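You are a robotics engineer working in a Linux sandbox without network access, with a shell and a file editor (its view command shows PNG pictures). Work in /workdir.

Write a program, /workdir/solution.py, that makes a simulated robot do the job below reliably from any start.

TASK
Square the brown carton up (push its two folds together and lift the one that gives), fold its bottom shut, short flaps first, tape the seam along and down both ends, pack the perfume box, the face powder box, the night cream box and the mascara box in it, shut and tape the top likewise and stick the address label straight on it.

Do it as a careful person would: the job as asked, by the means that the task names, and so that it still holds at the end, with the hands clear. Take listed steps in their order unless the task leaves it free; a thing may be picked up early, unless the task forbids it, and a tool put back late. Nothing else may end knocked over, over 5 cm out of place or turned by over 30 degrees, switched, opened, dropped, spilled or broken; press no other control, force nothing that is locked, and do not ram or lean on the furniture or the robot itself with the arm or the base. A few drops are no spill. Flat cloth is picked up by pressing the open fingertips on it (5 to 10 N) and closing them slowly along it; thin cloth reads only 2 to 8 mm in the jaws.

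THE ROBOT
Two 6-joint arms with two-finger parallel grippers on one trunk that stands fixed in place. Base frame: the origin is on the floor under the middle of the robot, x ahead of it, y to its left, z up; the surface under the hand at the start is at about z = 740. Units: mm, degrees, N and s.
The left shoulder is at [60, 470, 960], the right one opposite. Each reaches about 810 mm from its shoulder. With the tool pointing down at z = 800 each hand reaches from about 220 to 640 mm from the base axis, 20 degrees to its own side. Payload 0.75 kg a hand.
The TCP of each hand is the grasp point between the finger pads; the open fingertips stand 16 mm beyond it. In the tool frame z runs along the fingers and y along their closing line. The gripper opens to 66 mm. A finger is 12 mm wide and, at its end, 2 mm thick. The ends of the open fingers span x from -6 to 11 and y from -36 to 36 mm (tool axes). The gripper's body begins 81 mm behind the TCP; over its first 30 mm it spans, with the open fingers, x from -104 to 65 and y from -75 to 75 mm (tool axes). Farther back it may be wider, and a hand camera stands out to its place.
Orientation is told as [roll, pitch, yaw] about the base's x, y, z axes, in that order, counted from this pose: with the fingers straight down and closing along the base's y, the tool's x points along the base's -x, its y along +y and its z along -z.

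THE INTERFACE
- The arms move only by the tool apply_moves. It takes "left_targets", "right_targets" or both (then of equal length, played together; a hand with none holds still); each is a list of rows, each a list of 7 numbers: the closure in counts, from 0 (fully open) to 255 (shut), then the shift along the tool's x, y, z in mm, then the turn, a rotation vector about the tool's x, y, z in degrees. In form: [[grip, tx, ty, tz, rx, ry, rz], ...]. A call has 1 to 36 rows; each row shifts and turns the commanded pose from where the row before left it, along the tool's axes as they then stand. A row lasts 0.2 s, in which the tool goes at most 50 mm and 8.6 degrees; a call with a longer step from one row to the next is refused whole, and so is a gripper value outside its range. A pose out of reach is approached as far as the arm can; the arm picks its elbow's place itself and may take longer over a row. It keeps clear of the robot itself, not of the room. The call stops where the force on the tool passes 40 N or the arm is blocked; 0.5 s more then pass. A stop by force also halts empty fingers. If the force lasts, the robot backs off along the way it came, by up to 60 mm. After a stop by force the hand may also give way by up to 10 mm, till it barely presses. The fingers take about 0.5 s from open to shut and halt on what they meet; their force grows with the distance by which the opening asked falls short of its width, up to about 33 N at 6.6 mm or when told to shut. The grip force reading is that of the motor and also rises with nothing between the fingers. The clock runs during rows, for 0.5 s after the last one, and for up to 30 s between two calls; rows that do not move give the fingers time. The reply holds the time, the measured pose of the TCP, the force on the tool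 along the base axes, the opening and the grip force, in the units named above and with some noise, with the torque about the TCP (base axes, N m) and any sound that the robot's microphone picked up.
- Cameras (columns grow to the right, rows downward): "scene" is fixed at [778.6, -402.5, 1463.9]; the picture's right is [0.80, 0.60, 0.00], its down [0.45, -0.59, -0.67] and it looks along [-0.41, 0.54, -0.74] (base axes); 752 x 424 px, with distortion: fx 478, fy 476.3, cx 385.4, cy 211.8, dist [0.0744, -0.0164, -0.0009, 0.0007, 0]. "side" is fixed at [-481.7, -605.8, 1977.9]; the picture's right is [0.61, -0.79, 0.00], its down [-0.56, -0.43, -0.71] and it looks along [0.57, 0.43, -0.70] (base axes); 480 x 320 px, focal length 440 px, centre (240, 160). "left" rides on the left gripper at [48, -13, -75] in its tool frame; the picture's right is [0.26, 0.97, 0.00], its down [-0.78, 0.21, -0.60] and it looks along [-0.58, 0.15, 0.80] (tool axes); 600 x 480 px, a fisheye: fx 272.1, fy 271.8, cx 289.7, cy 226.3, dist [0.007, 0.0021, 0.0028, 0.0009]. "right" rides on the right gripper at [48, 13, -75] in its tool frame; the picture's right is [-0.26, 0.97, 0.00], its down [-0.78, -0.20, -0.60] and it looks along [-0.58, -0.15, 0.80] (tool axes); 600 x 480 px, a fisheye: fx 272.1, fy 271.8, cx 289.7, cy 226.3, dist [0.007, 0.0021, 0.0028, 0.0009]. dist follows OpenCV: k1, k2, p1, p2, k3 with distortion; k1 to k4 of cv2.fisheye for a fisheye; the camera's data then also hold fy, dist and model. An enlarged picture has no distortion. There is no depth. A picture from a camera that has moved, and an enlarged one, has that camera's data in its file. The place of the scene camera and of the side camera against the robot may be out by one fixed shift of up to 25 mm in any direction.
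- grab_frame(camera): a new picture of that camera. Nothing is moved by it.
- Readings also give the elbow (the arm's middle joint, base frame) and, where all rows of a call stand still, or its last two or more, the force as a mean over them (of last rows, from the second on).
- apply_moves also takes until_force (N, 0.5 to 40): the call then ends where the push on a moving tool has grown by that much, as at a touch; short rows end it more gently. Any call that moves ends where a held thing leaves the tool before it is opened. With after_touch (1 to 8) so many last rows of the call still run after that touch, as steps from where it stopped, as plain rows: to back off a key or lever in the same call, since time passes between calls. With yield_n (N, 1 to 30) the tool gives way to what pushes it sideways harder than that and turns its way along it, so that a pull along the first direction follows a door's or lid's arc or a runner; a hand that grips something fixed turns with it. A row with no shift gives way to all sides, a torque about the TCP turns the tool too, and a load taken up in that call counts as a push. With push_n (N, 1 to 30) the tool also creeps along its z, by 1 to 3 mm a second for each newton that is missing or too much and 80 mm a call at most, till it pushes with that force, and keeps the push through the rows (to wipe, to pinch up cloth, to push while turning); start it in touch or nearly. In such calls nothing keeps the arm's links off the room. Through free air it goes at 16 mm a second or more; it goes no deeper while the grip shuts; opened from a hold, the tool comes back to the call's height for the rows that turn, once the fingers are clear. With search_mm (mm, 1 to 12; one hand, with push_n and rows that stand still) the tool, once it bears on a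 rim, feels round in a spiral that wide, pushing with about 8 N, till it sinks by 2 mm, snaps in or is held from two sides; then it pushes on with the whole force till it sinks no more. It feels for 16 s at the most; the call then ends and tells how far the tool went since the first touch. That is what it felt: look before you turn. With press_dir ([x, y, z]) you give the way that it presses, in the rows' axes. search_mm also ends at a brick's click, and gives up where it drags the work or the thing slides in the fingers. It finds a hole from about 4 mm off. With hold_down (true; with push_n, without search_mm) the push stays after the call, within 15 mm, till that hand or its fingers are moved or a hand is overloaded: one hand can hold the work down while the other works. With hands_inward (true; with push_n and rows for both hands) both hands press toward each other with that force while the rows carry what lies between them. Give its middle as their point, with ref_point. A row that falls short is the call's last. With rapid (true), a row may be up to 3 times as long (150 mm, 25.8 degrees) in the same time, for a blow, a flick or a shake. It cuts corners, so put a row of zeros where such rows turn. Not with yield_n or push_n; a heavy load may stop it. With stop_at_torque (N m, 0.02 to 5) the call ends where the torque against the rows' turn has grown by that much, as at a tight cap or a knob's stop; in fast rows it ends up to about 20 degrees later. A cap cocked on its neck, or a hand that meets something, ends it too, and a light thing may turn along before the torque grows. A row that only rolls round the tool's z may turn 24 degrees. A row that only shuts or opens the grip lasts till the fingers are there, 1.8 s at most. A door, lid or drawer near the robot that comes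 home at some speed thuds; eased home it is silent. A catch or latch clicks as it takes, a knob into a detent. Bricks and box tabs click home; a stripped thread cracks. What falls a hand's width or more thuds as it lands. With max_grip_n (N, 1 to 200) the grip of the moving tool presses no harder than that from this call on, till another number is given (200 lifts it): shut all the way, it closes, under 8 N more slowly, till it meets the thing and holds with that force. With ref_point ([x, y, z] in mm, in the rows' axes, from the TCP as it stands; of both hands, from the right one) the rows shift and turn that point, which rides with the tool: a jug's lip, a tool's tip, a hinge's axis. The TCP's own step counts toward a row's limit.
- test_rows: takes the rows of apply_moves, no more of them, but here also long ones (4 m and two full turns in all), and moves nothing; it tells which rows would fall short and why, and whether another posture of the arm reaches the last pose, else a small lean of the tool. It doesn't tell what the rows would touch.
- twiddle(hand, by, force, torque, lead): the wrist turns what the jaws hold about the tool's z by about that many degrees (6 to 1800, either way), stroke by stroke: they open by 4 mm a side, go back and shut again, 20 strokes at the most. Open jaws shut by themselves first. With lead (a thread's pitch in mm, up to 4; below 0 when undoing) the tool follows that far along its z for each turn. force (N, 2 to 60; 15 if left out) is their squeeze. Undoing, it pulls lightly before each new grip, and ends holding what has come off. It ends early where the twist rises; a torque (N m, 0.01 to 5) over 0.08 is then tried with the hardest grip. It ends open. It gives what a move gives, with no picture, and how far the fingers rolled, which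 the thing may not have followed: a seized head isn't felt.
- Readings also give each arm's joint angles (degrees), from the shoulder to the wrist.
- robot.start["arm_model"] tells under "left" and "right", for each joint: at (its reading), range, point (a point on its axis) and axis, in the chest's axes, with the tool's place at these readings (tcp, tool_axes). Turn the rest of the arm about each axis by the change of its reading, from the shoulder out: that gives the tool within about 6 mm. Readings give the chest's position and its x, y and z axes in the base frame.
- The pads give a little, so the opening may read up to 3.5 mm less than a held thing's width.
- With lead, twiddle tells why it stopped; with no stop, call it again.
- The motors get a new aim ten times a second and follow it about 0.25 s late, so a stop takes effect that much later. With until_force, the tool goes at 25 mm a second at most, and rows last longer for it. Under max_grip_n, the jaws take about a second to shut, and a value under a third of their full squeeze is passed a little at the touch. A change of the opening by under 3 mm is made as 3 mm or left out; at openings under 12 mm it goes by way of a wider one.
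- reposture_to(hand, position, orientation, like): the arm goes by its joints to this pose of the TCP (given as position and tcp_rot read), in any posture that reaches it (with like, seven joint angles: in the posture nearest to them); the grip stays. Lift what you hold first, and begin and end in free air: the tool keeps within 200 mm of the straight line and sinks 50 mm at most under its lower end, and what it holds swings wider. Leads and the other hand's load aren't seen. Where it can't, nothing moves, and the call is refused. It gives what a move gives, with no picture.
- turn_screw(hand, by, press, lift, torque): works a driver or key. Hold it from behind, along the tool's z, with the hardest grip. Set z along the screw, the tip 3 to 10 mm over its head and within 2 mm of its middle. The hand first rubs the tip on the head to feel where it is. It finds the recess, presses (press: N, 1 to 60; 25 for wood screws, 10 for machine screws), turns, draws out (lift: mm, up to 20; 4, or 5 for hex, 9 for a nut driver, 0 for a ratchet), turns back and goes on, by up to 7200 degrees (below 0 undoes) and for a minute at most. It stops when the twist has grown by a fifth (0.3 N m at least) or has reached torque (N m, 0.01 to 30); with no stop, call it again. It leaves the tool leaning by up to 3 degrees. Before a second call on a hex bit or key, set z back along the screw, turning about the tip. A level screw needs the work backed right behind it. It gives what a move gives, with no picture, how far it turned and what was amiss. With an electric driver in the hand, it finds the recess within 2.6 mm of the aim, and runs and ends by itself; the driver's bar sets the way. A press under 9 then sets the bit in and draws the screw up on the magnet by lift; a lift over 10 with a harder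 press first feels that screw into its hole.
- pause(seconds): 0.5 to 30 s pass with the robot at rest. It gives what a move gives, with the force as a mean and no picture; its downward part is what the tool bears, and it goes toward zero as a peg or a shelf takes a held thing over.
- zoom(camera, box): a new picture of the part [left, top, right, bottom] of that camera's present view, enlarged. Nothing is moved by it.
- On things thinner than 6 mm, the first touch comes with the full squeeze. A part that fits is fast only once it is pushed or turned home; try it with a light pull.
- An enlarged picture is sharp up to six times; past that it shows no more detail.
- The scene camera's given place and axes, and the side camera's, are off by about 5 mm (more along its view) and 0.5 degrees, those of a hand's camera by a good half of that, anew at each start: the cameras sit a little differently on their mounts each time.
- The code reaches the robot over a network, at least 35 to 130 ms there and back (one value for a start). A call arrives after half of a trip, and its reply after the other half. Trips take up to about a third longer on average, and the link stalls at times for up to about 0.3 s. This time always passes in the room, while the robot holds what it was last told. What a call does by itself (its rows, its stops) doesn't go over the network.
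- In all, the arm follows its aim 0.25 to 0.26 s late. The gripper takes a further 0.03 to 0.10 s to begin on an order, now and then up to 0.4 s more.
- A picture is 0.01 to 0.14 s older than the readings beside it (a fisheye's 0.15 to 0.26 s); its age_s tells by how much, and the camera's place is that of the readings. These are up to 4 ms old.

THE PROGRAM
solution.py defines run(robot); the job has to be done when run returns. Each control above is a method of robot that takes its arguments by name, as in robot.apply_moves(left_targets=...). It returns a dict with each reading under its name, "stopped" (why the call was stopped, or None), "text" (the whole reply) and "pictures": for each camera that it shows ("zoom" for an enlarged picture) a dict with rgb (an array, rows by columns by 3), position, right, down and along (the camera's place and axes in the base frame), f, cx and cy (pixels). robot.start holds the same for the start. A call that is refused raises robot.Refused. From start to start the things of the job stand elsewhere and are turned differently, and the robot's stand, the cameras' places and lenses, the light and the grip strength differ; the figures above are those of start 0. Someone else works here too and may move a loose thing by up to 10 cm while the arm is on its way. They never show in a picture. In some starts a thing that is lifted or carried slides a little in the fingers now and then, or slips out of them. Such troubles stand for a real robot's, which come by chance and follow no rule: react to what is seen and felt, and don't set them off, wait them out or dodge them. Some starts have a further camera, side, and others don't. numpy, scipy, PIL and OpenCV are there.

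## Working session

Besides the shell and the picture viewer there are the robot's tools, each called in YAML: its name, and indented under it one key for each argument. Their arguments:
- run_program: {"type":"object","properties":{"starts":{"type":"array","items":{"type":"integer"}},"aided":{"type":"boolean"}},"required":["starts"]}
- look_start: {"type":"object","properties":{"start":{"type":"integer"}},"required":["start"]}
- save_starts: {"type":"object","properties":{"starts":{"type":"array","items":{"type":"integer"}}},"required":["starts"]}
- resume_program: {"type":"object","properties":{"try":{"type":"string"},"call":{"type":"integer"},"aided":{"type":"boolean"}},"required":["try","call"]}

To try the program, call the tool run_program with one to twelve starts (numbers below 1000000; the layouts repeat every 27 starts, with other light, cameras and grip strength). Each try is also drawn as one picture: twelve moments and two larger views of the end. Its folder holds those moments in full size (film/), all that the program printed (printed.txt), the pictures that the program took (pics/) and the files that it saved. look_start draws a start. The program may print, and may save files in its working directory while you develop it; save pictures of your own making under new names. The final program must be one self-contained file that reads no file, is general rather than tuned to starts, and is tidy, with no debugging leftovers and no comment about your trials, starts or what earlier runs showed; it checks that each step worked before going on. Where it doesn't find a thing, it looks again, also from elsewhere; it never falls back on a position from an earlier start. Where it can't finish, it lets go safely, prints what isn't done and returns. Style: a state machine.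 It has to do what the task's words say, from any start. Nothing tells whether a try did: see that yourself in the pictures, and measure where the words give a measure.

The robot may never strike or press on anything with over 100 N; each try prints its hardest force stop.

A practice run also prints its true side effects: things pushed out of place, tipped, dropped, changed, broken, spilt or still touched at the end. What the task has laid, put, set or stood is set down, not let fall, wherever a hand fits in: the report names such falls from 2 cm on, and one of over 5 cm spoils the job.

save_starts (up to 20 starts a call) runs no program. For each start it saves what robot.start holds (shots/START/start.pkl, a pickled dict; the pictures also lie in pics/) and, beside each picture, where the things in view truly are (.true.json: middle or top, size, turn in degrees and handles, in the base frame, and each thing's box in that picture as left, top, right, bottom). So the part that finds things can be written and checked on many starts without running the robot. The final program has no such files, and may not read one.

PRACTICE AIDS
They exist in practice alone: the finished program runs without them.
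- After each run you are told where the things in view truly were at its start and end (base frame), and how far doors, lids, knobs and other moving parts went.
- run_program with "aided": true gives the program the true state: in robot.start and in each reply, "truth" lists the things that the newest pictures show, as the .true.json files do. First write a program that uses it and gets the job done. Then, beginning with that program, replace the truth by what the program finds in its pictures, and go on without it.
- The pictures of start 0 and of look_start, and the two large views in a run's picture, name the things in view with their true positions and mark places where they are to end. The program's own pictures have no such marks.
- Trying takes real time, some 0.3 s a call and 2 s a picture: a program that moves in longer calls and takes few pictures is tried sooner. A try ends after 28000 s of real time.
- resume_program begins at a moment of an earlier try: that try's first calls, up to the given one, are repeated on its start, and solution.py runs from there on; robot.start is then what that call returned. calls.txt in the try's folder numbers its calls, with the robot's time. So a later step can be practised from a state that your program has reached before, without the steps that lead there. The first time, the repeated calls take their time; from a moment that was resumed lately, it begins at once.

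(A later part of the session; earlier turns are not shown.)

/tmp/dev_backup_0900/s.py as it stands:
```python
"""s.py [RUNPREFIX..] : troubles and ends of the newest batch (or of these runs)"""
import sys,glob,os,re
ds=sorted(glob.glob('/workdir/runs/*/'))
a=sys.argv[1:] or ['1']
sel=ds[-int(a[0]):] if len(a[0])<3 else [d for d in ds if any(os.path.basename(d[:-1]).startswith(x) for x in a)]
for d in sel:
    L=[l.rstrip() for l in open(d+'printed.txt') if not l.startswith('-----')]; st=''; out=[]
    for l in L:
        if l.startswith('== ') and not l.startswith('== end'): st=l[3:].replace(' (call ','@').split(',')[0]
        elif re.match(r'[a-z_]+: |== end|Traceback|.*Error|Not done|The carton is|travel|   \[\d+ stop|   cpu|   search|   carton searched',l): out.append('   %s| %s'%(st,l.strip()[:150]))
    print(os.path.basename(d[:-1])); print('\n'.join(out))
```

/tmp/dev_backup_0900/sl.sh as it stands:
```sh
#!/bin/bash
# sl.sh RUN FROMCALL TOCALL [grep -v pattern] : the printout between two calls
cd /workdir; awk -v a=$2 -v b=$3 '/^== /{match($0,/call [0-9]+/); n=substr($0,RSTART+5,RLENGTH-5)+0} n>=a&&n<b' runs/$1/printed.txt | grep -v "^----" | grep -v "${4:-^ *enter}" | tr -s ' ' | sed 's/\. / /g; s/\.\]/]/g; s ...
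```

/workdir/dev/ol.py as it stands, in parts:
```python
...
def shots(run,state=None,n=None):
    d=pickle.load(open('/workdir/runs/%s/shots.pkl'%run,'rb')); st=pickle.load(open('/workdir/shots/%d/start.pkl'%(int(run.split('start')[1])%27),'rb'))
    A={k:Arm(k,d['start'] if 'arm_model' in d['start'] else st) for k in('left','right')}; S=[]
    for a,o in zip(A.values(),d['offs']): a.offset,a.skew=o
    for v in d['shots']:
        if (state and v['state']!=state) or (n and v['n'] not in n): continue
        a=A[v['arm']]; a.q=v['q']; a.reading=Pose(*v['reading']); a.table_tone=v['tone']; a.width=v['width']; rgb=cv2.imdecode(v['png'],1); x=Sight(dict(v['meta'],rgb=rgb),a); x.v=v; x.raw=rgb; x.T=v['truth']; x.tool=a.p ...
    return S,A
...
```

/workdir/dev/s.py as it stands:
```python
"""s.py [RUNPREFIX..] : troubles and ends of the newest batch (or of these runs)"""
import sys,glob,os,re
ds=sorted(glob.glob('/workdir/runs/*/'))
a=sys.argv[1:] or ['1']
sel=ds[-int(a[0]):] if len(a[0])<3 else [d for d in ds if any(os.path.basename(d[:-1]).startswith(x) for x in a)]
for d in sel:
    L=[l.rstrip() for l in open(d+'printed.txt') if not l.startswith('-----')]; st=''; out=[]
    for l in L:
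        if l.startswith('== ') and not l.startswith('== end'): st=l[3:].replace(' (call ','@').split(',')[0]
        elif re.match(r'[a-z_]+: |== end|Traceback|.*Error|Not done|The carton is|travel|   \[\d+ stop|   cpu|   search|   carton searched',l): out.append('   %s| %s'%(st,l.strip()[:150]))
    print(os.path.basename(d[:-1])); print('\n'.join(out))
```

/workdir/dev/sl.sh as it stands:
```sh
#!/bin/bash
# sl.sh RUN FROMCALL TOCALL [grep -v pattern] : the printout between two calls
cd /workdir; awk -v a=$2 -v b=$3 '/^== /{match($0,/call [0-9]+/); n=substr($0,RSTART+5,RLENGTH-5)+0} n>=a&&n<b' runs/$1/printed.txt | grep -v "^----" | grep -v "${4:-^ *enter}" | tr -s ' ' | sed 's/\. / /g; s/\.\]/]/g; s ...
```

run_program:
  starts: [81,84,86,88,89,90,91,92,93,94,95,96]
  aided: true

```text
start 81: the program ran to its end; ended at 2488 s after 1257 calls; force stops 0; side effects: none; picture: runs/120_start81/film.png
truly, at the start (base frame, mm): brown carton middle [388.0, 127.0, 742.0], turned -95.0 degrees; perfume box middle [365.0, 334.0, 757.0], turned -5.0 degrees; brown carton inside top [348.0, 131.0, 813.0], turned -95.0 degrees; face powder box middle [420.0, -209.0, 752.0], turned 90.0 degrees; night cream box middle [508.0, 308.0, 758.0], turned 117.0 degrees; mascara box middle [332.0, -163.0, 751.0], turned 119.0 degrees; address label middle [498.0, -158.0, 815.0], turned -84.0 degrees; brown carton left wall middle [391.0, 157.0, 748.0], turned to 2.0 degrees (shut 90.0, open 0.0); brown carton left top flap middle [468.0, 150.0, 748.0], turned to 0.0 degrees (shut 90.0, open 0.0); brown carton left bottom flap middle [313.0, 165.0, 748.0], turned to 0.0 degrees (shut 90.0, open 0.0); brown carton back bottom flap middle [294.0,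 -4.0, 751.0], turned to 0.0 degrees (shut 90.0, open 0.0); brown carton right bottom flap middle [295.0, -35.0, 744.0], turned to -0.0 degrees (shut 90.0, open 0.0); brown carton front top flap middle [469.0, 120.0, 742.0], turned to 0.0 degrees (shut 90.0, open 0.0); red tape gun middle [455.0, 498.0, 769.0], turned -5.0 degrees; brown carton back wall middle [375.0, -12.0, 751.0], turned to 178.0 degrees (shut 90.0, open 0.0); brown carton front bottom flap middle [307.0, 135.0, 742.0], turned to 0.0 degrees (shut 90.0, open 0.0)
truly, at the end (base frame, mm): brown carton middle [376.0, 172.0, 787.0], turned 24.0 degrees; address label middle [420.0, 73.0, 835.0], turned -65.0 degrees; red tape gun middle [455.0, 488.0, 769.0], turned -1.0 degrees; purple sponge pack middle [355.0, -360.0, 785.0], turned -90.0 degrees; hook rack sign middle [395.0, -575.0, 766.0], turned -90.0 degrees; pink sponge pack middle [455.0, -360.0, 785.0], turned -90.0 degrees; notched bar middle [330.0, -575.0, 749.0], turned -90.0 degrees; orange sponge pack middle [555.0, -360.0, 785.0], turned -90.0 degrees; hook rack base middle [515.0, -575.0, 751.0], turned -90.0 degrees; brown carton front top flap middle [391.0, 139.0, 833.0], turned to 90.1 degrees (shut 90.0, open 0.0)
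truly, parts that move: brown carton left wall turns from 90 (shut) to 0 (open) degrees: 2 at the start, 2 to 135 on the way, 89.6 at the end; brown carton left top flap turns from 90 (shut) to 0 (open) degrees: 0 at the start, -1.6 to 103.1 on the way, 89.9 at the end; brown carton left bottom flap turns from 90 (shut) to 0 (open) degrees: 0 at the start, 0 to 90.9 on the way, 89.6 at the end; brown carton back bottom flap turns from 90 (shut) to 0 (open) degrees: 0 at the start, -2.7 to 90.4 on the way, 90 at the end; brown carton right bottom flap turns from 90 (shut) to 0 (open) degrees: -0 at the start, -0.3 to 103.5 on the way, 89.7 at the end; brown carton front top flap turns from 90 (shut) to 0 (open) degrees: 0 at the start, -86.1 to 90.3 on the way, 90.1 at the end; brown carton back wall turns from 90 (shut) to 0 (open) degrees: 178 at the start, 45 to 178 on the way, 90.4 at the end; brown carton front bottom flap turns from 90 (shut) to 0 (open) degrees: 0 at the start, -1.5 to 90.3 on the way, 90 at the end
= press_label (call 1223, 2400 s)
== check_label (call 1234, 2416 s)
   route right 907
   label on lid [-0.2 -1.6  1.3] 0.95
  L end w 6.0 ('in tool', array([ 59.3, 542.5, 291.5]), 'on carton', array([  4.5, -35.7,  47.6]), 'yaw -88.6', 'tilt', 0, [60.0, 40.0, 0.0], [835.0, 836.0]) dev [-2.  0.  2.] [3.7 0.  1.9]
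   cpu 24
== finish (call 1256, 2487 s)
== end at done (call 1257, 2488 s) 0 to do
------------------------------------------------------------------------------------------------------------------------------------------------------------------------------------------------------------------------------------------------------------------------------------------------------------------------------------------------------------------------------------------------------------------------------------------------------------------------------------------------------------------------------------------------------------------------------------------------------------------------------------------------------------------------------------------------------------------------------------------------------------------------------------------------------------------------------------------------------------------------------------------------------------------------------------------------------------------------------------------------------------------------------------------------------------------------------------------------------------------------------------------------------------------------------------------------------------------------------------------------------------------------------------------------------------------------------------------------------------------------------------------------------------------------------------------------------------------------------------------------------------------------------------------------------------------------------------------------------------------------------------------------------------------------------------------------------------------------------------------------------------------------------------------------------------------------------------------------------------------------------------------------------------------------------------------------------------------------------------------------------------------------------------------------------------------------------------------------------------------------------------------------------------------------------------

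start 84: the simulator could not run this start; take another

start 86: the simulator could not run this start; take another

start 88: the program ran to its end; ended at 2399 s after 1215 calls; force stops 0; side effects: none; picture: runs/120_start88/film.png
truly, at the start (base frame, mm): brown carton middle [436.0, 36.0, 742.0], turned -83.0 degrees; perfume box middle [394.0, 260.0, 757.0], turned -78.0 degrees; brown carton inside top [397.0, 31.0, 813.0], turned -83.0 degrees; face powder box middle [386.0, -281.0, 752.0], turned -43.0 degrees; night cream box middle [594.0, 210.0, 758.0], turned 65.0 degrees; mascara box middle [506.0, -309.0, 751.0], turned -92.0 degrees; address label middle [599.0, -220.0, 815.0], turned -72.0 degrees; brown carton left bottom flap middle [355.0, 56.0, 748.0], turned to 0.0 degrees (shut 90.0, open 0.0); brown carton front bottom flap middle [355.0, 26.0, 742.0], turned to 0.0 degrees (shut 90.0, open 0.0); brown carton left wall middle [432.0, 66.0, 748.0], turned to 2.0 degrees (shut 90.0, open 0.0); brown carton back bottom flap middle [373.0, -113.0, 751.0], turned to 0.0 degrees (shut 90.0, open 0.0); brown carton right bottom flap middle [381.0, -142.0, 744.0], turned to -0.0 degrees (shut 90.0, open 0.0); brown carton back wall middle [454.0, -102.0, 751.0], turned to 178.0 degrees (shut 90.0, open 0.0); brown carton right wall middle [457.0, -133.0, 744.0], turned to 2.0 degrees (shut 90.0, open 0.0); brown carton left top flap middle [509.0, 76.0, 748.0], turned to 0.0 degrees (shut 90.0, open 0.0); brown carton front top flap middle [517.0, 47.0, 742.0], turned to 0.0 degrees (shut 90.0, open 0.0)
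truly, at the end (base frame, mm): brown carton middle [356.0, 153.0, 787.0], turned 23.0 degrees; address label middle [395.0, 53.0, 835.0], turned -67.0 degrees; purple sponge pack middle [405.0, -410.0, 785.0], turned -90.0 degrees; pink sponge pack middle [505.0, -410.0, 785.0], turned -90.0 degrees; hook rack sign middle [445.0, -625.0, 766.0], turned -90.0 degrees; notched bar middle [380.0, -625.0, 749.0], turned -90.0 degrees; orange sponge pack middle [605.0, -410.0, 785.0], turned -90.0 degrees; red tape gun middle [591.0, 383.0, 769.0], turned 3.0 degrees
truly, parts that move: brown carton left bottom flap turns from 90 (shut) to 0 (open) degrees: 0 at the start, 0 to 92.1 on the way, 89.7 at the end; brown carton front bottom flap turns from 90 (shut) to 0 (open) degrees: 0 at the start, -1.5 to 90.3 on the way, 90 at the end; brown carton left wall turns from 90 (shut) to 0 (open) degrees: 2 at the start, 2 to 135 on the way, 89.7 at the end; brown carton back bottom flap turns from 90 (shut) to 0 (open) degrees: 0 at the start, -2.4 to 90.3 on the way, 90 at the end; brown carton right bottom flap turns from 90 (shut) to 0 (open) degrees: -0 at the start, -1 to 102.8 on the way, 89.7 at the end; brown carton back wall turns from 90 (shut) to 0 (open) degrees: 178 at the start, 45 to 178 on the way, 90.3 at the end; brown carton right wall turns from 90 (shut) to 0 (open) degrees: 2 at the start, 2 to 89.9 on the way, 89.7 at the end; brown carton left top flap turns from 90 (shut) to 0 (open) degrees: 0 at the start, -0.7 to 96.6 on the way, 89.8 at the end
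64.] 171
== press_label (call 1186, 2332 s)
== check_label (call 1195, 2346 s)
   route right 208
   label on lid [-1.5 -1.8  0.6] 0.99
  L end w 6.1 ('in tool', array([ 91. , 523.6, 280.8]), 'on carton', array([ -2.6, -35.5,  47.6]), 'yaw -89.2', 'tilt', 0, [60.0, 40.0, 0.0], [835.0, 835.0]) dev [ 0. -0.  4.] [4.1 0.4 0.7]
== finish (call 1214, 2398 s)
== end at done (call 1215, 2399 s) 0 to do
---------------------------------------------------------------------------------------------------------------------------------------------------------------------------------------------------------------------------------------------------------------------------------------------------------------------------------------------------------------------------------------------------------------------------------------------------------------------------------------------------------------------------------------------------------------------------------------------------------------------------------------------------------------------------------------------------------------------------------------------------------------------------------------------------------------------------------------------------------------------------------------------------------------------------------------------------------------------------------------------------------------------------------------------------------------------------------------------------------------------------------------------------------------------------------------------------------------------------------------------------------------------------------------------------------------------------------------------------------------------------------------------------------------------------------------------------------------------------------------------------------------------------------------------------------------------------------------------------------------------------------------------------------------------------------------------------------------------------------------------------------------------------------------------------------------------------------------------------------------------------------------------------------------------------------------------------------------------------------------------------------------------------------------------------------------------------------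---------------------------------------------------------------------------------------------------

start 89: the simulator could not run this start; take another

start 90: the simulator could not run this start; take another

start 91: the program ran to its end; ended at 2308 s after 1203 calls; force stops 0; side effects: none; picture: runs/120_start91/film.png
truly, at the start (base frame, mm): perfume box middle [328.0, 230.0, 757.0], turned 154.0 degrees; brown carton inside top [444.0, 112.0, 813.0], turned -97.0 degrees; face powder box middle [309.0, 63.0, 752.0], turned -85.0 degrees; night cream box middle [504.0, 302.0, 758.0], turned -117.0 degrees; mascara box middle [366.0, -187.0, 751.0], turned 131.0 degrees; address label middle [542.0, -229.0, 815.0], turned -85.0 degrees; brown carton back bottom flap middle [385.0, -22.0, 751.0], turned to 0.0 degrees (shut 90.0, open 0.0); brown carton back wall middle [466.0, -32.0, 751.0], turned to 178.0 degrees (shut 90.0, open 0.0); brown carton back top flap middle [547.0, -42.0, 751.0], turned to 0.0 degrees (shut 90.0, open 0.0); brown carton front bottom flap middle [402.0, 117.0, 742.0], turned to 0.0 degrees (shut 90.0, open 0.0); brown carton left bottom flap middle [410.0, 147.0, 748.0], turned to 0.0 degrees (shut 90.0, open 0.0); brown carton left wall middle [487.0, 137.0, 748.0], turned to 2.0 degrees (shut 90.0, open 0.0); label feeder middle [604.0, -223.0, 777.0], turned -85.0 degrees; brown carton front top flap middle [564.0, 97.0, 742.0], turned to 0.0 degrees (shut 90.0, open 0.0); brown carton left top flap middle [564.0, 128.0, 748.0], turned to 0.0 degrees (shut 90.0, open 0.0); purple sponge pack middle [355.0, -410.0, 785.0], turned -90.0 degrees
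truly, at the end (base frame, mm): brown carton middle [350.0, 201.0, 787.0], turned 23.0 degrees; address label middle [390.0, 102.0, 835.0], turned -68.0 degrees; purple sponge pack middle [355.0, -410.0, 785.0], turned -90.0 degrees; pink sponge pack middle [455.0, -410.0, 785.0], turned -90.0 degrees; hook rack sign middle [395.0, -625.0, 766.0], turned -90.0 degrees; orange sponge pack middle [555.0, -410.0, 785.0], turned -90.0 degrees; red tape gun middle [525.0, 422.0, 769.0], turned 2.0 degrees; notched bar middle [330.0, -625.0, 749.0], turned -90.0 degrees; brown carton front top flap middle [364.0, 168.0, 833.0], turned to 90.1 degrees (shut 90.0, open 0.0); brown carton right top flap middle [439.0, 160.0, 829.0], turned to 89.9 degrees (shut 90.0, open 0.0); hook rack base middle [515.0, -625.0, 751.0], turned -90.0 degrees
truly, parts that move: brown carton back bottom flap turns from 90 (shut) to 0 (open) degrees: 0 at the start, -1.5 to 90.3 on the way, 90 at the end; brown carton back wall turns from 90 (shut) to 0 (open) degrees: 178 at the start, 45 to 178 on the way, 90.2 at the end; brown carton back top flap turns from 90 (shut) to 0 (open) degrees: 0 at the start, -86.7 to 90.3 on the way, 90.2 at the end; brown carton front bottom flap turns from 90 (shut) to 0 (open) degrees: 0 at the start, -1.5 to 90.3 on the way, 90 at the end; brown carton left bottom flap turns from 90 (shut) to 0 (open) degrees: 0 at the start, 0 to 90.1 on the way, 89.7 at the end; brown carton left wall turns from 90 (shut) to 0 (open) degrees: 2 at the start, 2 to 135 on the way, 89.8 at the end; brown carton front top flap turns from 90 (shut) to 0 (open) degrees: 0 at the start, -84.8 to 90.3 on the way, 90.1 at the end; brown carton left top flap turns from 90 (shut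) to 0 (open) degrees: 0 at the start, 0 to 99.5 on the way, 89.9 at the end
40. 71. 14. 76. 60.] 181
== press_label (call 1173, 2251 s)
== check_label (call 1184, 2267 s)
   label on lid [-2.5 -0.2 -1.3] 0.93
  L end w 6.4 ('in tool', array([ 84.9, 572.9, 277.8]), 'on carton', array([ -0.2, -38.7,  47.6]), 'yaw -91.6', 'tilt', 0, [60.0, 40.0, 0.0], [835.0, 835.0]) dev [-1. -1. -2.] [ 0.9  0.1 -2.2]
== finish (call 1202, 2307 s)
== end at done (call 1203, 2308 s) 0 to do
----------------------------------------------------------------------------------------------------------------------------------------------------------------------------------------------------------------------------------------------------------------------------------------------------------------------------------------------------------------------------------------------------------------------------------------------------------------------------------------------------------------------------------------------------------------------------------------------------------------------------------------------------------------------------------------------------------------------------------------------------------------------------------------------------------------------------------------------------------------------------------------------------------------------------------------------------------------------------------------------------------------------------------------------------------------------------------------------------------------------------------------------------------------------------------------------------------------------------------------------------------------------------------------------------------------------------------------------------------------------------------------------------------------------------------------------------------------------------------------------------------------------------------------------------------------------------------------------------------------------------------------------------------------------------------------------------------------------------------------------------------------------------------------------------------------------------------------------------------------------------------------------------------------------------------------------------------------------------------------------------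--------------------------------------------------------------------------------------------------------------------------------------------------------------------------------

start 92: the program ran to its end; ended at 2288 s after 1183 calls; force stops 0; side effects: none; picture: runs/120_start92/film.png
truly, at the start (base frame, mm): brown carton middle [377.0, 81.0, 742.0], turned -69.0 degrees; perfume box middle [342.0, 295.0, 757.0], turned 98.0 degrees; brown carton inside top [341.0, 67.0, 813.0], turned -69.0 degrees; face powder box middle [348.0, -249.0, 752.0], turned -32.0 degrees; night cream box middle [442.0, 302.0, 758.0], turned -68.0 degrees; mascara box middle [474.0, -225.0, 751.0], turned -97.0 degrees; address label middle [552.0, -228.0, 815.0], turned -81.0 degrees; brown carton left wall middle [367.0, 109.0, 748.0], turned to 2.0 degrees (shut 90.0, open 0.0); brown carton left top flap middle [439.0, 137.0, 748.0], turned to 0.0 degrees (shut 90.0, open 0.0); brown carton right bottom flap middle [367.0, -105.0, 744.0], turned to -0.0 degrees (shut 90.0, open 0.0); brown carton back bottom flap middle [352.0, -79.0, 751.0], turned to 0.0 degrees (shut 90.0, open 0.0); brown carton front top flap middle [453.0, 110.0, 742.0], turned to 0.0 degrees (shut 90.0, open 0.0); brown carton left bottom flap middle [294.0, 81.0, 748.0], turned to 0.0 degrees (shut 90.0, open 0.0); brown carton right wall middle [439.0, -78.0, 744.0], turned to 2.0 degrees (shut 90.0, open 0.0); brown carton back wall middle [428.0, -49.0, 751.0], turned to 178.0 degrees (shut 90.0, open 0.0); brown carton front bottom flap middle [302.0, 52.0, 742.0], turned to 0.0 degrees (shut 90.0, open 0.0)
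truly, at the end (base frame, mm): brown carton middle [344.0, 214.0, 787.0], turned 30.0 degrees; address label middle [398.0, 118.0, 835.0], turned -60.0 degrees; purple sponge pack middle [355.0, -360.0, 785.0], turned -90.0 degrees; hook rack sign middle [395.0, -575.0, 766.0], turned -90.0 degrees; pink sponge pack middle [455.0, -360.0, 785.0], turned -90.0 degrees; notched bar middle [330.0, -575.0, 749.0], turned -90.0 degrees; red tape gun middle [515.0, 452.0, 769.0], turned -6.0 degrees; brown carton front top flap middle [362.0, 183.0, 833.0], turned to 90.1 degrees (shut 90.0, open 0.0); orange sponge pack middle [555.0, -360.0, 785.0], turned -90.0 degrees; brown carton right top flap middle [438.0, 185.0, 829.0], turned to 89.8 degrees (shut 90.0, open 0.0); hook rack base middle [515.0, -575.0, 751.0], turned -90.0 degrees; brown carton right wall middle [468.0, 203.0, 787.0], turned to 89.5 degrees (shut 90.0, open 0.0)
truly, parts that move: brown carton left wall turns from 90 (shut) to 0 (open) degrees: 2 at the start, 2 to 135 on the way, 89.5 at the end; brown carton left top flap turns from 90 (shut) to 0 (open) degrees: 0 at the start, 0 to 95.6 on the way, 89.8 at the end; brown carton right bottom flap turns from 90 (shut) to 0 (open) degrees: -0 at the start, -1 to 95.6 on the way, 89.7 at the end; brown carton back bottom flap turns from 90 (shut) to 0 (open) degrees: 0 at the start, -1.5 to 90.3 on the way, 90 at the end; brown carton front top flap turns from 90 (shut) to 0 (open) degrees: 0 at the start, -81.5 to 90.3 on the way, 90.1 at the end; brown carton left bottom flap turns from 90 (shut) to 0 (open) degrees: 0 at the start, 0 to 94 on the way, 89.7 at the end; brown carton right wall turns from 90 (shut) to 0 (open) degrees: 2 at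 the start, 2 to 135 on the way, 89.5 at the end; brown carton back wall turns from 90 (shut) to 0 (open) degrees: 178 at the start, 45 to 178 on the way, 90.5 at the end
8. 38. 74. 15. 74. 63.] 151
== press_label (call 1157, 2242 s)
== check_label (call 1168, 2258 s)
   label on lid [ 1.5 -1.6  0.4] 0.93
  L end w 6.3 ('in tool', array([ 93.1, 584. , 286.4]), 'on carton', array([ -2.1, -35.9,  47.6]), 'yaw -89.7', 'tilt', 0, [60.0, 40.0, 0.0], [835.0, 835.0]) dev [-3.  1.  2.] [4.2 0.3 2.2]
== finish (call 1182, 2286 s)
== end at done (call 1183, 2288 s) 0 to do
------------------------------------------------------------------------------------------------------------------------------------------------------------------------------------------------------------------------------------------------------------------------------------------------------------------------------------------------------------------------------------------------------------------------------------------------------------------------------------------------------------------------------------------------------------------------------------------------------------------------------------------------------------------------------------------------------------------------------------------------------------------------------------------------------------------------------------------------------------------------------------------------------------------------------------------------------------------------------------------------------------------------------------------------------------------------------------------------------------------------------------------------------------------------------------------------------------------------------------------------------------------------------------------------------------------------------------------------------------------------------------------------------------------------------------------------------------------------------------------------------------------------------------------------------------------------------------------------------------------------------------------------------------------------------------------------------------------------------------------------------------------------------------------------------------------------------------------------------------------------------------------------------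------------------------------------------------------------------------------------------------------------------------------------------------------------------------------------------------------------------------------------------------------------------------------

start 93: the program ran to its end; ended at 3177 s after 1673 calls; force stops 0; side effects: none; picture: runs/120_start93/film.png
truly, at the start (base frame, mm): brown carton middle [395.0, 105.0, 742.0], turned -90.0 degrees; perfume box middle [305.0, 270.0, 757.0], turned -90.0 degrees; brown carton inside top [355.0, 105.0, 813.0], turned -90.0 degrees; face powder box middle [562.0, -62.0, 752.0], turned -126.0 degrees; night cream box middle [405.0, 298.0, 758.0], turned -77.0 degrees; mascara box middle [415.0, -295.0, 751.0], turned -61.0 degrees; address label middle [513.0, -240.0, 815.0], turned -90.0 degrees; red tape gun middle [423.0, 410.0, 769.0], turned 0.0 degrees; brown carton left wall middle [395.0, 135.0, 748.0], turned to 2.0 degrees (shut 90.0, open 0.0); brown carton left top flap middle [472.0, 135.0, 748.0], turned to 0.0 degrees (shut 90.0, open 0.0); brown carton left bottom flap middle [318.0, 135.0, 748.0], turned to 0.0 degrees (shut 90.0, open 0.0); brown carton back bottom flap middle [314.0, -35.0, 751.0], turned to 0.0 degrees (shut 90.0, open 0.0); brown carton front top flap middle [476.0, 105.0, 742.0], turned to 0.0 degrees (shut 90.0, open 0.0); brown carton front bottom flap middle [314.0, 105.0, 742.0], turned to 0.0 degrees (shut 90.0, open 0.0); brown carton right bottom flap middle [318.0, -65.0, 744.0], turned to -0.0 degrees (shut 90.0, open 0.0); brown carton back wall middle [395.0, -35.0, 751.0], turned to 178.0 degrees (shut 90.0, open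 0.0)
truly, at the end (base frame, mm): brown carton middle [346.0, 164.0, 787.0], turned 23.0 degrees; address label middle [389.0, 64.0, 835.0], turned -66.0 degrees; pink sponge pack middle [405.0, -410.0, 785.0], turned -90.0 degrees; purple sponge pack middle [305.0, -410.0, 785.0], turned -90.0 degrees; red tape gun middle [430.0, 414.0, 769.0], turned 1.0 degrees; orange sponge pack middle [505.0, -410.0, 785.0], turned -90.0 degrees; hook rack sign middle [345.0, -625.0, 766.0], turned -90.0 degrees; hook rack base middle [465.0, -625.0, 751.0], turned -90.0 degrees; notched bar middle [280.0, -625.0, 749.0], turned -90.0 degrees
truly, parts that move: brown carton left wall turns from 90 (shut) to 0 (open) degrees: 2 at the start, 2 to 135 on the way, 88.8 at the end; brown carton left top flap turns from 90 (shut) to 0 (open) degrees: 0 at the start, -0.8 to 93.5 on the way, 89.8 at the end; brown carton left bottom flap turns from 90 (shut) to 0 (open) degrees: 0 at the start, 0 to 91.9 on the way, 89.7 at the end; brown carton back bottom flap turns from 90 (shut) to 0 (open) degrees: 0 at the start, -1.5 to 90.3 on the way, 90 at the end; brown carton front top flap turns from 90 (shut) to 0 (open) degrees: 0 at the start, -84.9 to 90.3 on the way, 90.1 at the end; brown carton front bottom flap turns from 90 (shut) to 0 (open) degrees: 0 at the start, -1.5 to 90.3 on the way, 90 at the end; brown carton right bottom flap turns from 90 (shut) to 0 (open) degrees: -0 at the start, -0.4 to 99.9 on the way, 89.7 at the end; brown carton back wall turns from 90 (shut) to 0 (open) degrees: 178 at the start, 45 to 178 on the way, 91.2 at the end
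45. 61. 14. 80. 64.] 157
== press_label (call 1646, 3126 s)
== check_label (call 1657, 3141 s)
   label on lid [-1.5 -1.4  0.4] 0.99
  L end w 6.2 ('in tool', array([ 91.8, 533. , 282.5]), 'on carton', array([ -3.4, -38.1,  47.6]), 'yaw -89.6', 'tilt', 0, [60.0, 40.0, 0.0], [835.0, 835.0]) dev [-0.  1.  4.] [ 0.2 -0.8 -1.9]
== finish (call 1672, 3176 s)
== end at done (call 1673, 3177 s) 0 to do
---------------------------------------------------------------------------------------------------------------------------------------------------------------------------------------------------------------------------------------------------------------------------------------------------------------------------------------------------------------------------------------------------------------------------------------------------------------------------------------------------------------------------------------------------------------------------------------------------------------------------------------------------------------------------------------------------------------------------------------------------------------------------------------------------------------------------------------------------------------------------------------------------------------------------------------------------------------------------------------------------------------------------------------------------------------------------------------------------------------------------------------------------------------------------------------------------------------------------------------------------------------------------------------------------------------------------------------------------------------------------------------------------------------------------------------------------------------------------------------------------------------------------------------------------------------------------------------------------------------------------------------------------------------------------------------------------------------------------------------------------------------------------------------------------------------------------------------------------------------------------------------------------------------------------------------------------------------------------------------------------------------------------------------------------------------------------------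---------------------------------------------------------------------------------------------------

start 94: the simulator could not run this start; take another

start 95: the simulator could not run this start; take another

start 96: the program ran to its end; ended at 2464 s after 1261 calls; force stops 0; side effects: none; picture: runs/120_start96/film.png
truly, at the start (base frame, mm): brown carton middle [495.0, 105.0, 742.0], turned -90.0 degrees; perfume box middle [373.0, 262.0, 757.0], turned 121.0 degrees; brown carton inside top [455.0, 105.0, 813.0], turned -90.0 degrees; face powder box middle [445.0, -283.0, 752.0], turned -140.0 degrees; night cream box middle [537.0, 294.0, 758.0], turned 123.0 degrees; mascara box middle [665.0, -125.0, 751.0], turned -121.0 degrees; address label middle [613.0, -240.0, 815.0], turned -90.0 degrees; hook rack sign middle [445.0, -625.0, 766.0], turned -90.0 degrees; notched bar middle [380.0, -625.0, 749.0], turned -90.0 degrees; saddle hook middle [456.0, -825.0, 771.0], turned -90.0 degrees; brown carton left bottom flap middle [418.0, 135.0, 748.0], turned to 0.0 degrees (shut 90.0, open 0.0); saddle hook middle [456.0, -870.0, 771.0], turned -90.0 degrees; brown carton front bottom flap middle [414.0, 105.0, 742.0], turned to 0.0 degrees (shut 90.0, open 0.0); brown carton left wall middle [495.0, 135.0, 748.0], turned to 2.0 degrees (shut 90.0, open 0.0); hook holder middle [478.0, -870.0, 760.0], turned -90.0 degrees; hook rack base middle [565.0, -625.0, 751.0], turned -90.0 degrees
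truly, at the end (base frame, mm): brown carton middle [377.0, 170.0, 787.0], turned 20.0 degrees; address label middle [415.0, 69.0, 835.0], turned -70.0 degrees; purple sponge pack middle [405.0, -410.0, 785.0], turned -90.0 degrees; pink sponge pack middle [505.0, -410.0, 785.0], turned -90.0 degrees; hook rack sign middle [445.0, -625.0, 766.0], turned -90.0 degrees; red tape gun middle [522.0, 413.0, 769.0], turned 5.0 degrees; notched bar middle [380.0, -625.0, 749.0], turned -90.0 degrees; orange sponge pack middle [605.0, -410.0, 785.0], turned -90.0 degrees; brown carton front top flap middle [389.0, 136.0, 833.0], turned to 90.2 degrees (shut 90.0, open 0.0); hook rack base middle [565.0, -625.0, 751.0], turned -90.0 degrees
truly, parts that move: brown carton left bottom flap turns from 90 (shut) to 0 (open) degrees: 0 at the start, 0 to 93.5 on the way, 89.7 at the end; brown carton front bottom flap turns from 90 (shut) to 0 (open) degrees: 0 at the start, -1.5 to 90.3 on the way, 90 at the end; brown carton left wall turns from 90 (shut) to 0 (open) degrees: 2 at the start, 2 to 135 on the way, 89.3 at the end; brown carton left top flap turns from 90 (shut) to 0 (open) degrees: 0 at the start, -1.7 to 97.6 on the way, 89.9 at the end; brown carton front top flap turns from 90 (shut) to 0 (open) degrees: 0 at the start, -85.4 to 90.3 on the way, 90.2 at the end; brown carton back bottom flap turns from 90 (shut) to 0 (open) degrees: 0 at the start, -1.5 to 90.3 on the way, 90 at the end; brown carton back wall turns from 90 (shut) to 0 (open) degrees: 178 at the start, 45 to 178 on the way, 90.7 at the end; brown carton right bottom flap turns from 90 (shut) to 0 (open) degrees: -0 at the start, -0.1 to 100.9 on the way, 89.7 at the end
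171
== press_label (call 1233, 2405 s)
== check_label (call 1245, 2422 s)
   route right 236
   label on lid [ 1.9  1.3 -0.8] 0.99
  L end w 6.9 ('in tool', array([ 63.3, 539. , 283.3]), 'on carton', array([  3.4, -36.1,  47.6]), 'yaw -92.0', 'tilt', 0, [60.0, 40.0, 0.0], [835.0, 836.0]) dev [ 0.  0. -3.] [2.6 0.3 2. ] snap
== finish (call 1260, 2463 s)
== end at done (call 1261, 2464 s) 0 to do
---------------------------------------------------------------------------------------------------------------------------------------------------------------------------------------------------------------------------------------------------------------------------------------------------------------------------------------------------------------------------------------------------------------------------------------------------------------------------------------------------------------------------------------------------------------------------------------------------------------------------------------------------------------------------------------------------------------------------------------------------------------------------------------------------------------------------------------------------------------------------------------------------------------------------------------------------------------------------------------------------------------------------------------------------------------------------------------------------------------------------------------------------------------------------------------------------------------------------------------------------------------------------------------------------------------------------------------------------------------------------------------------------------------------------------------------------------------------------------------------------------------------------------------------------------------------------------------------------------------------------------------------------------------------------------------------------------------------------------------------------------------------------------------------------------------------------------------------------------------------------------------------------------------------------------------------------------------------------------------------------------------------------------------------------------------------------------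---------------------------------------------------------------------------------------------------
```

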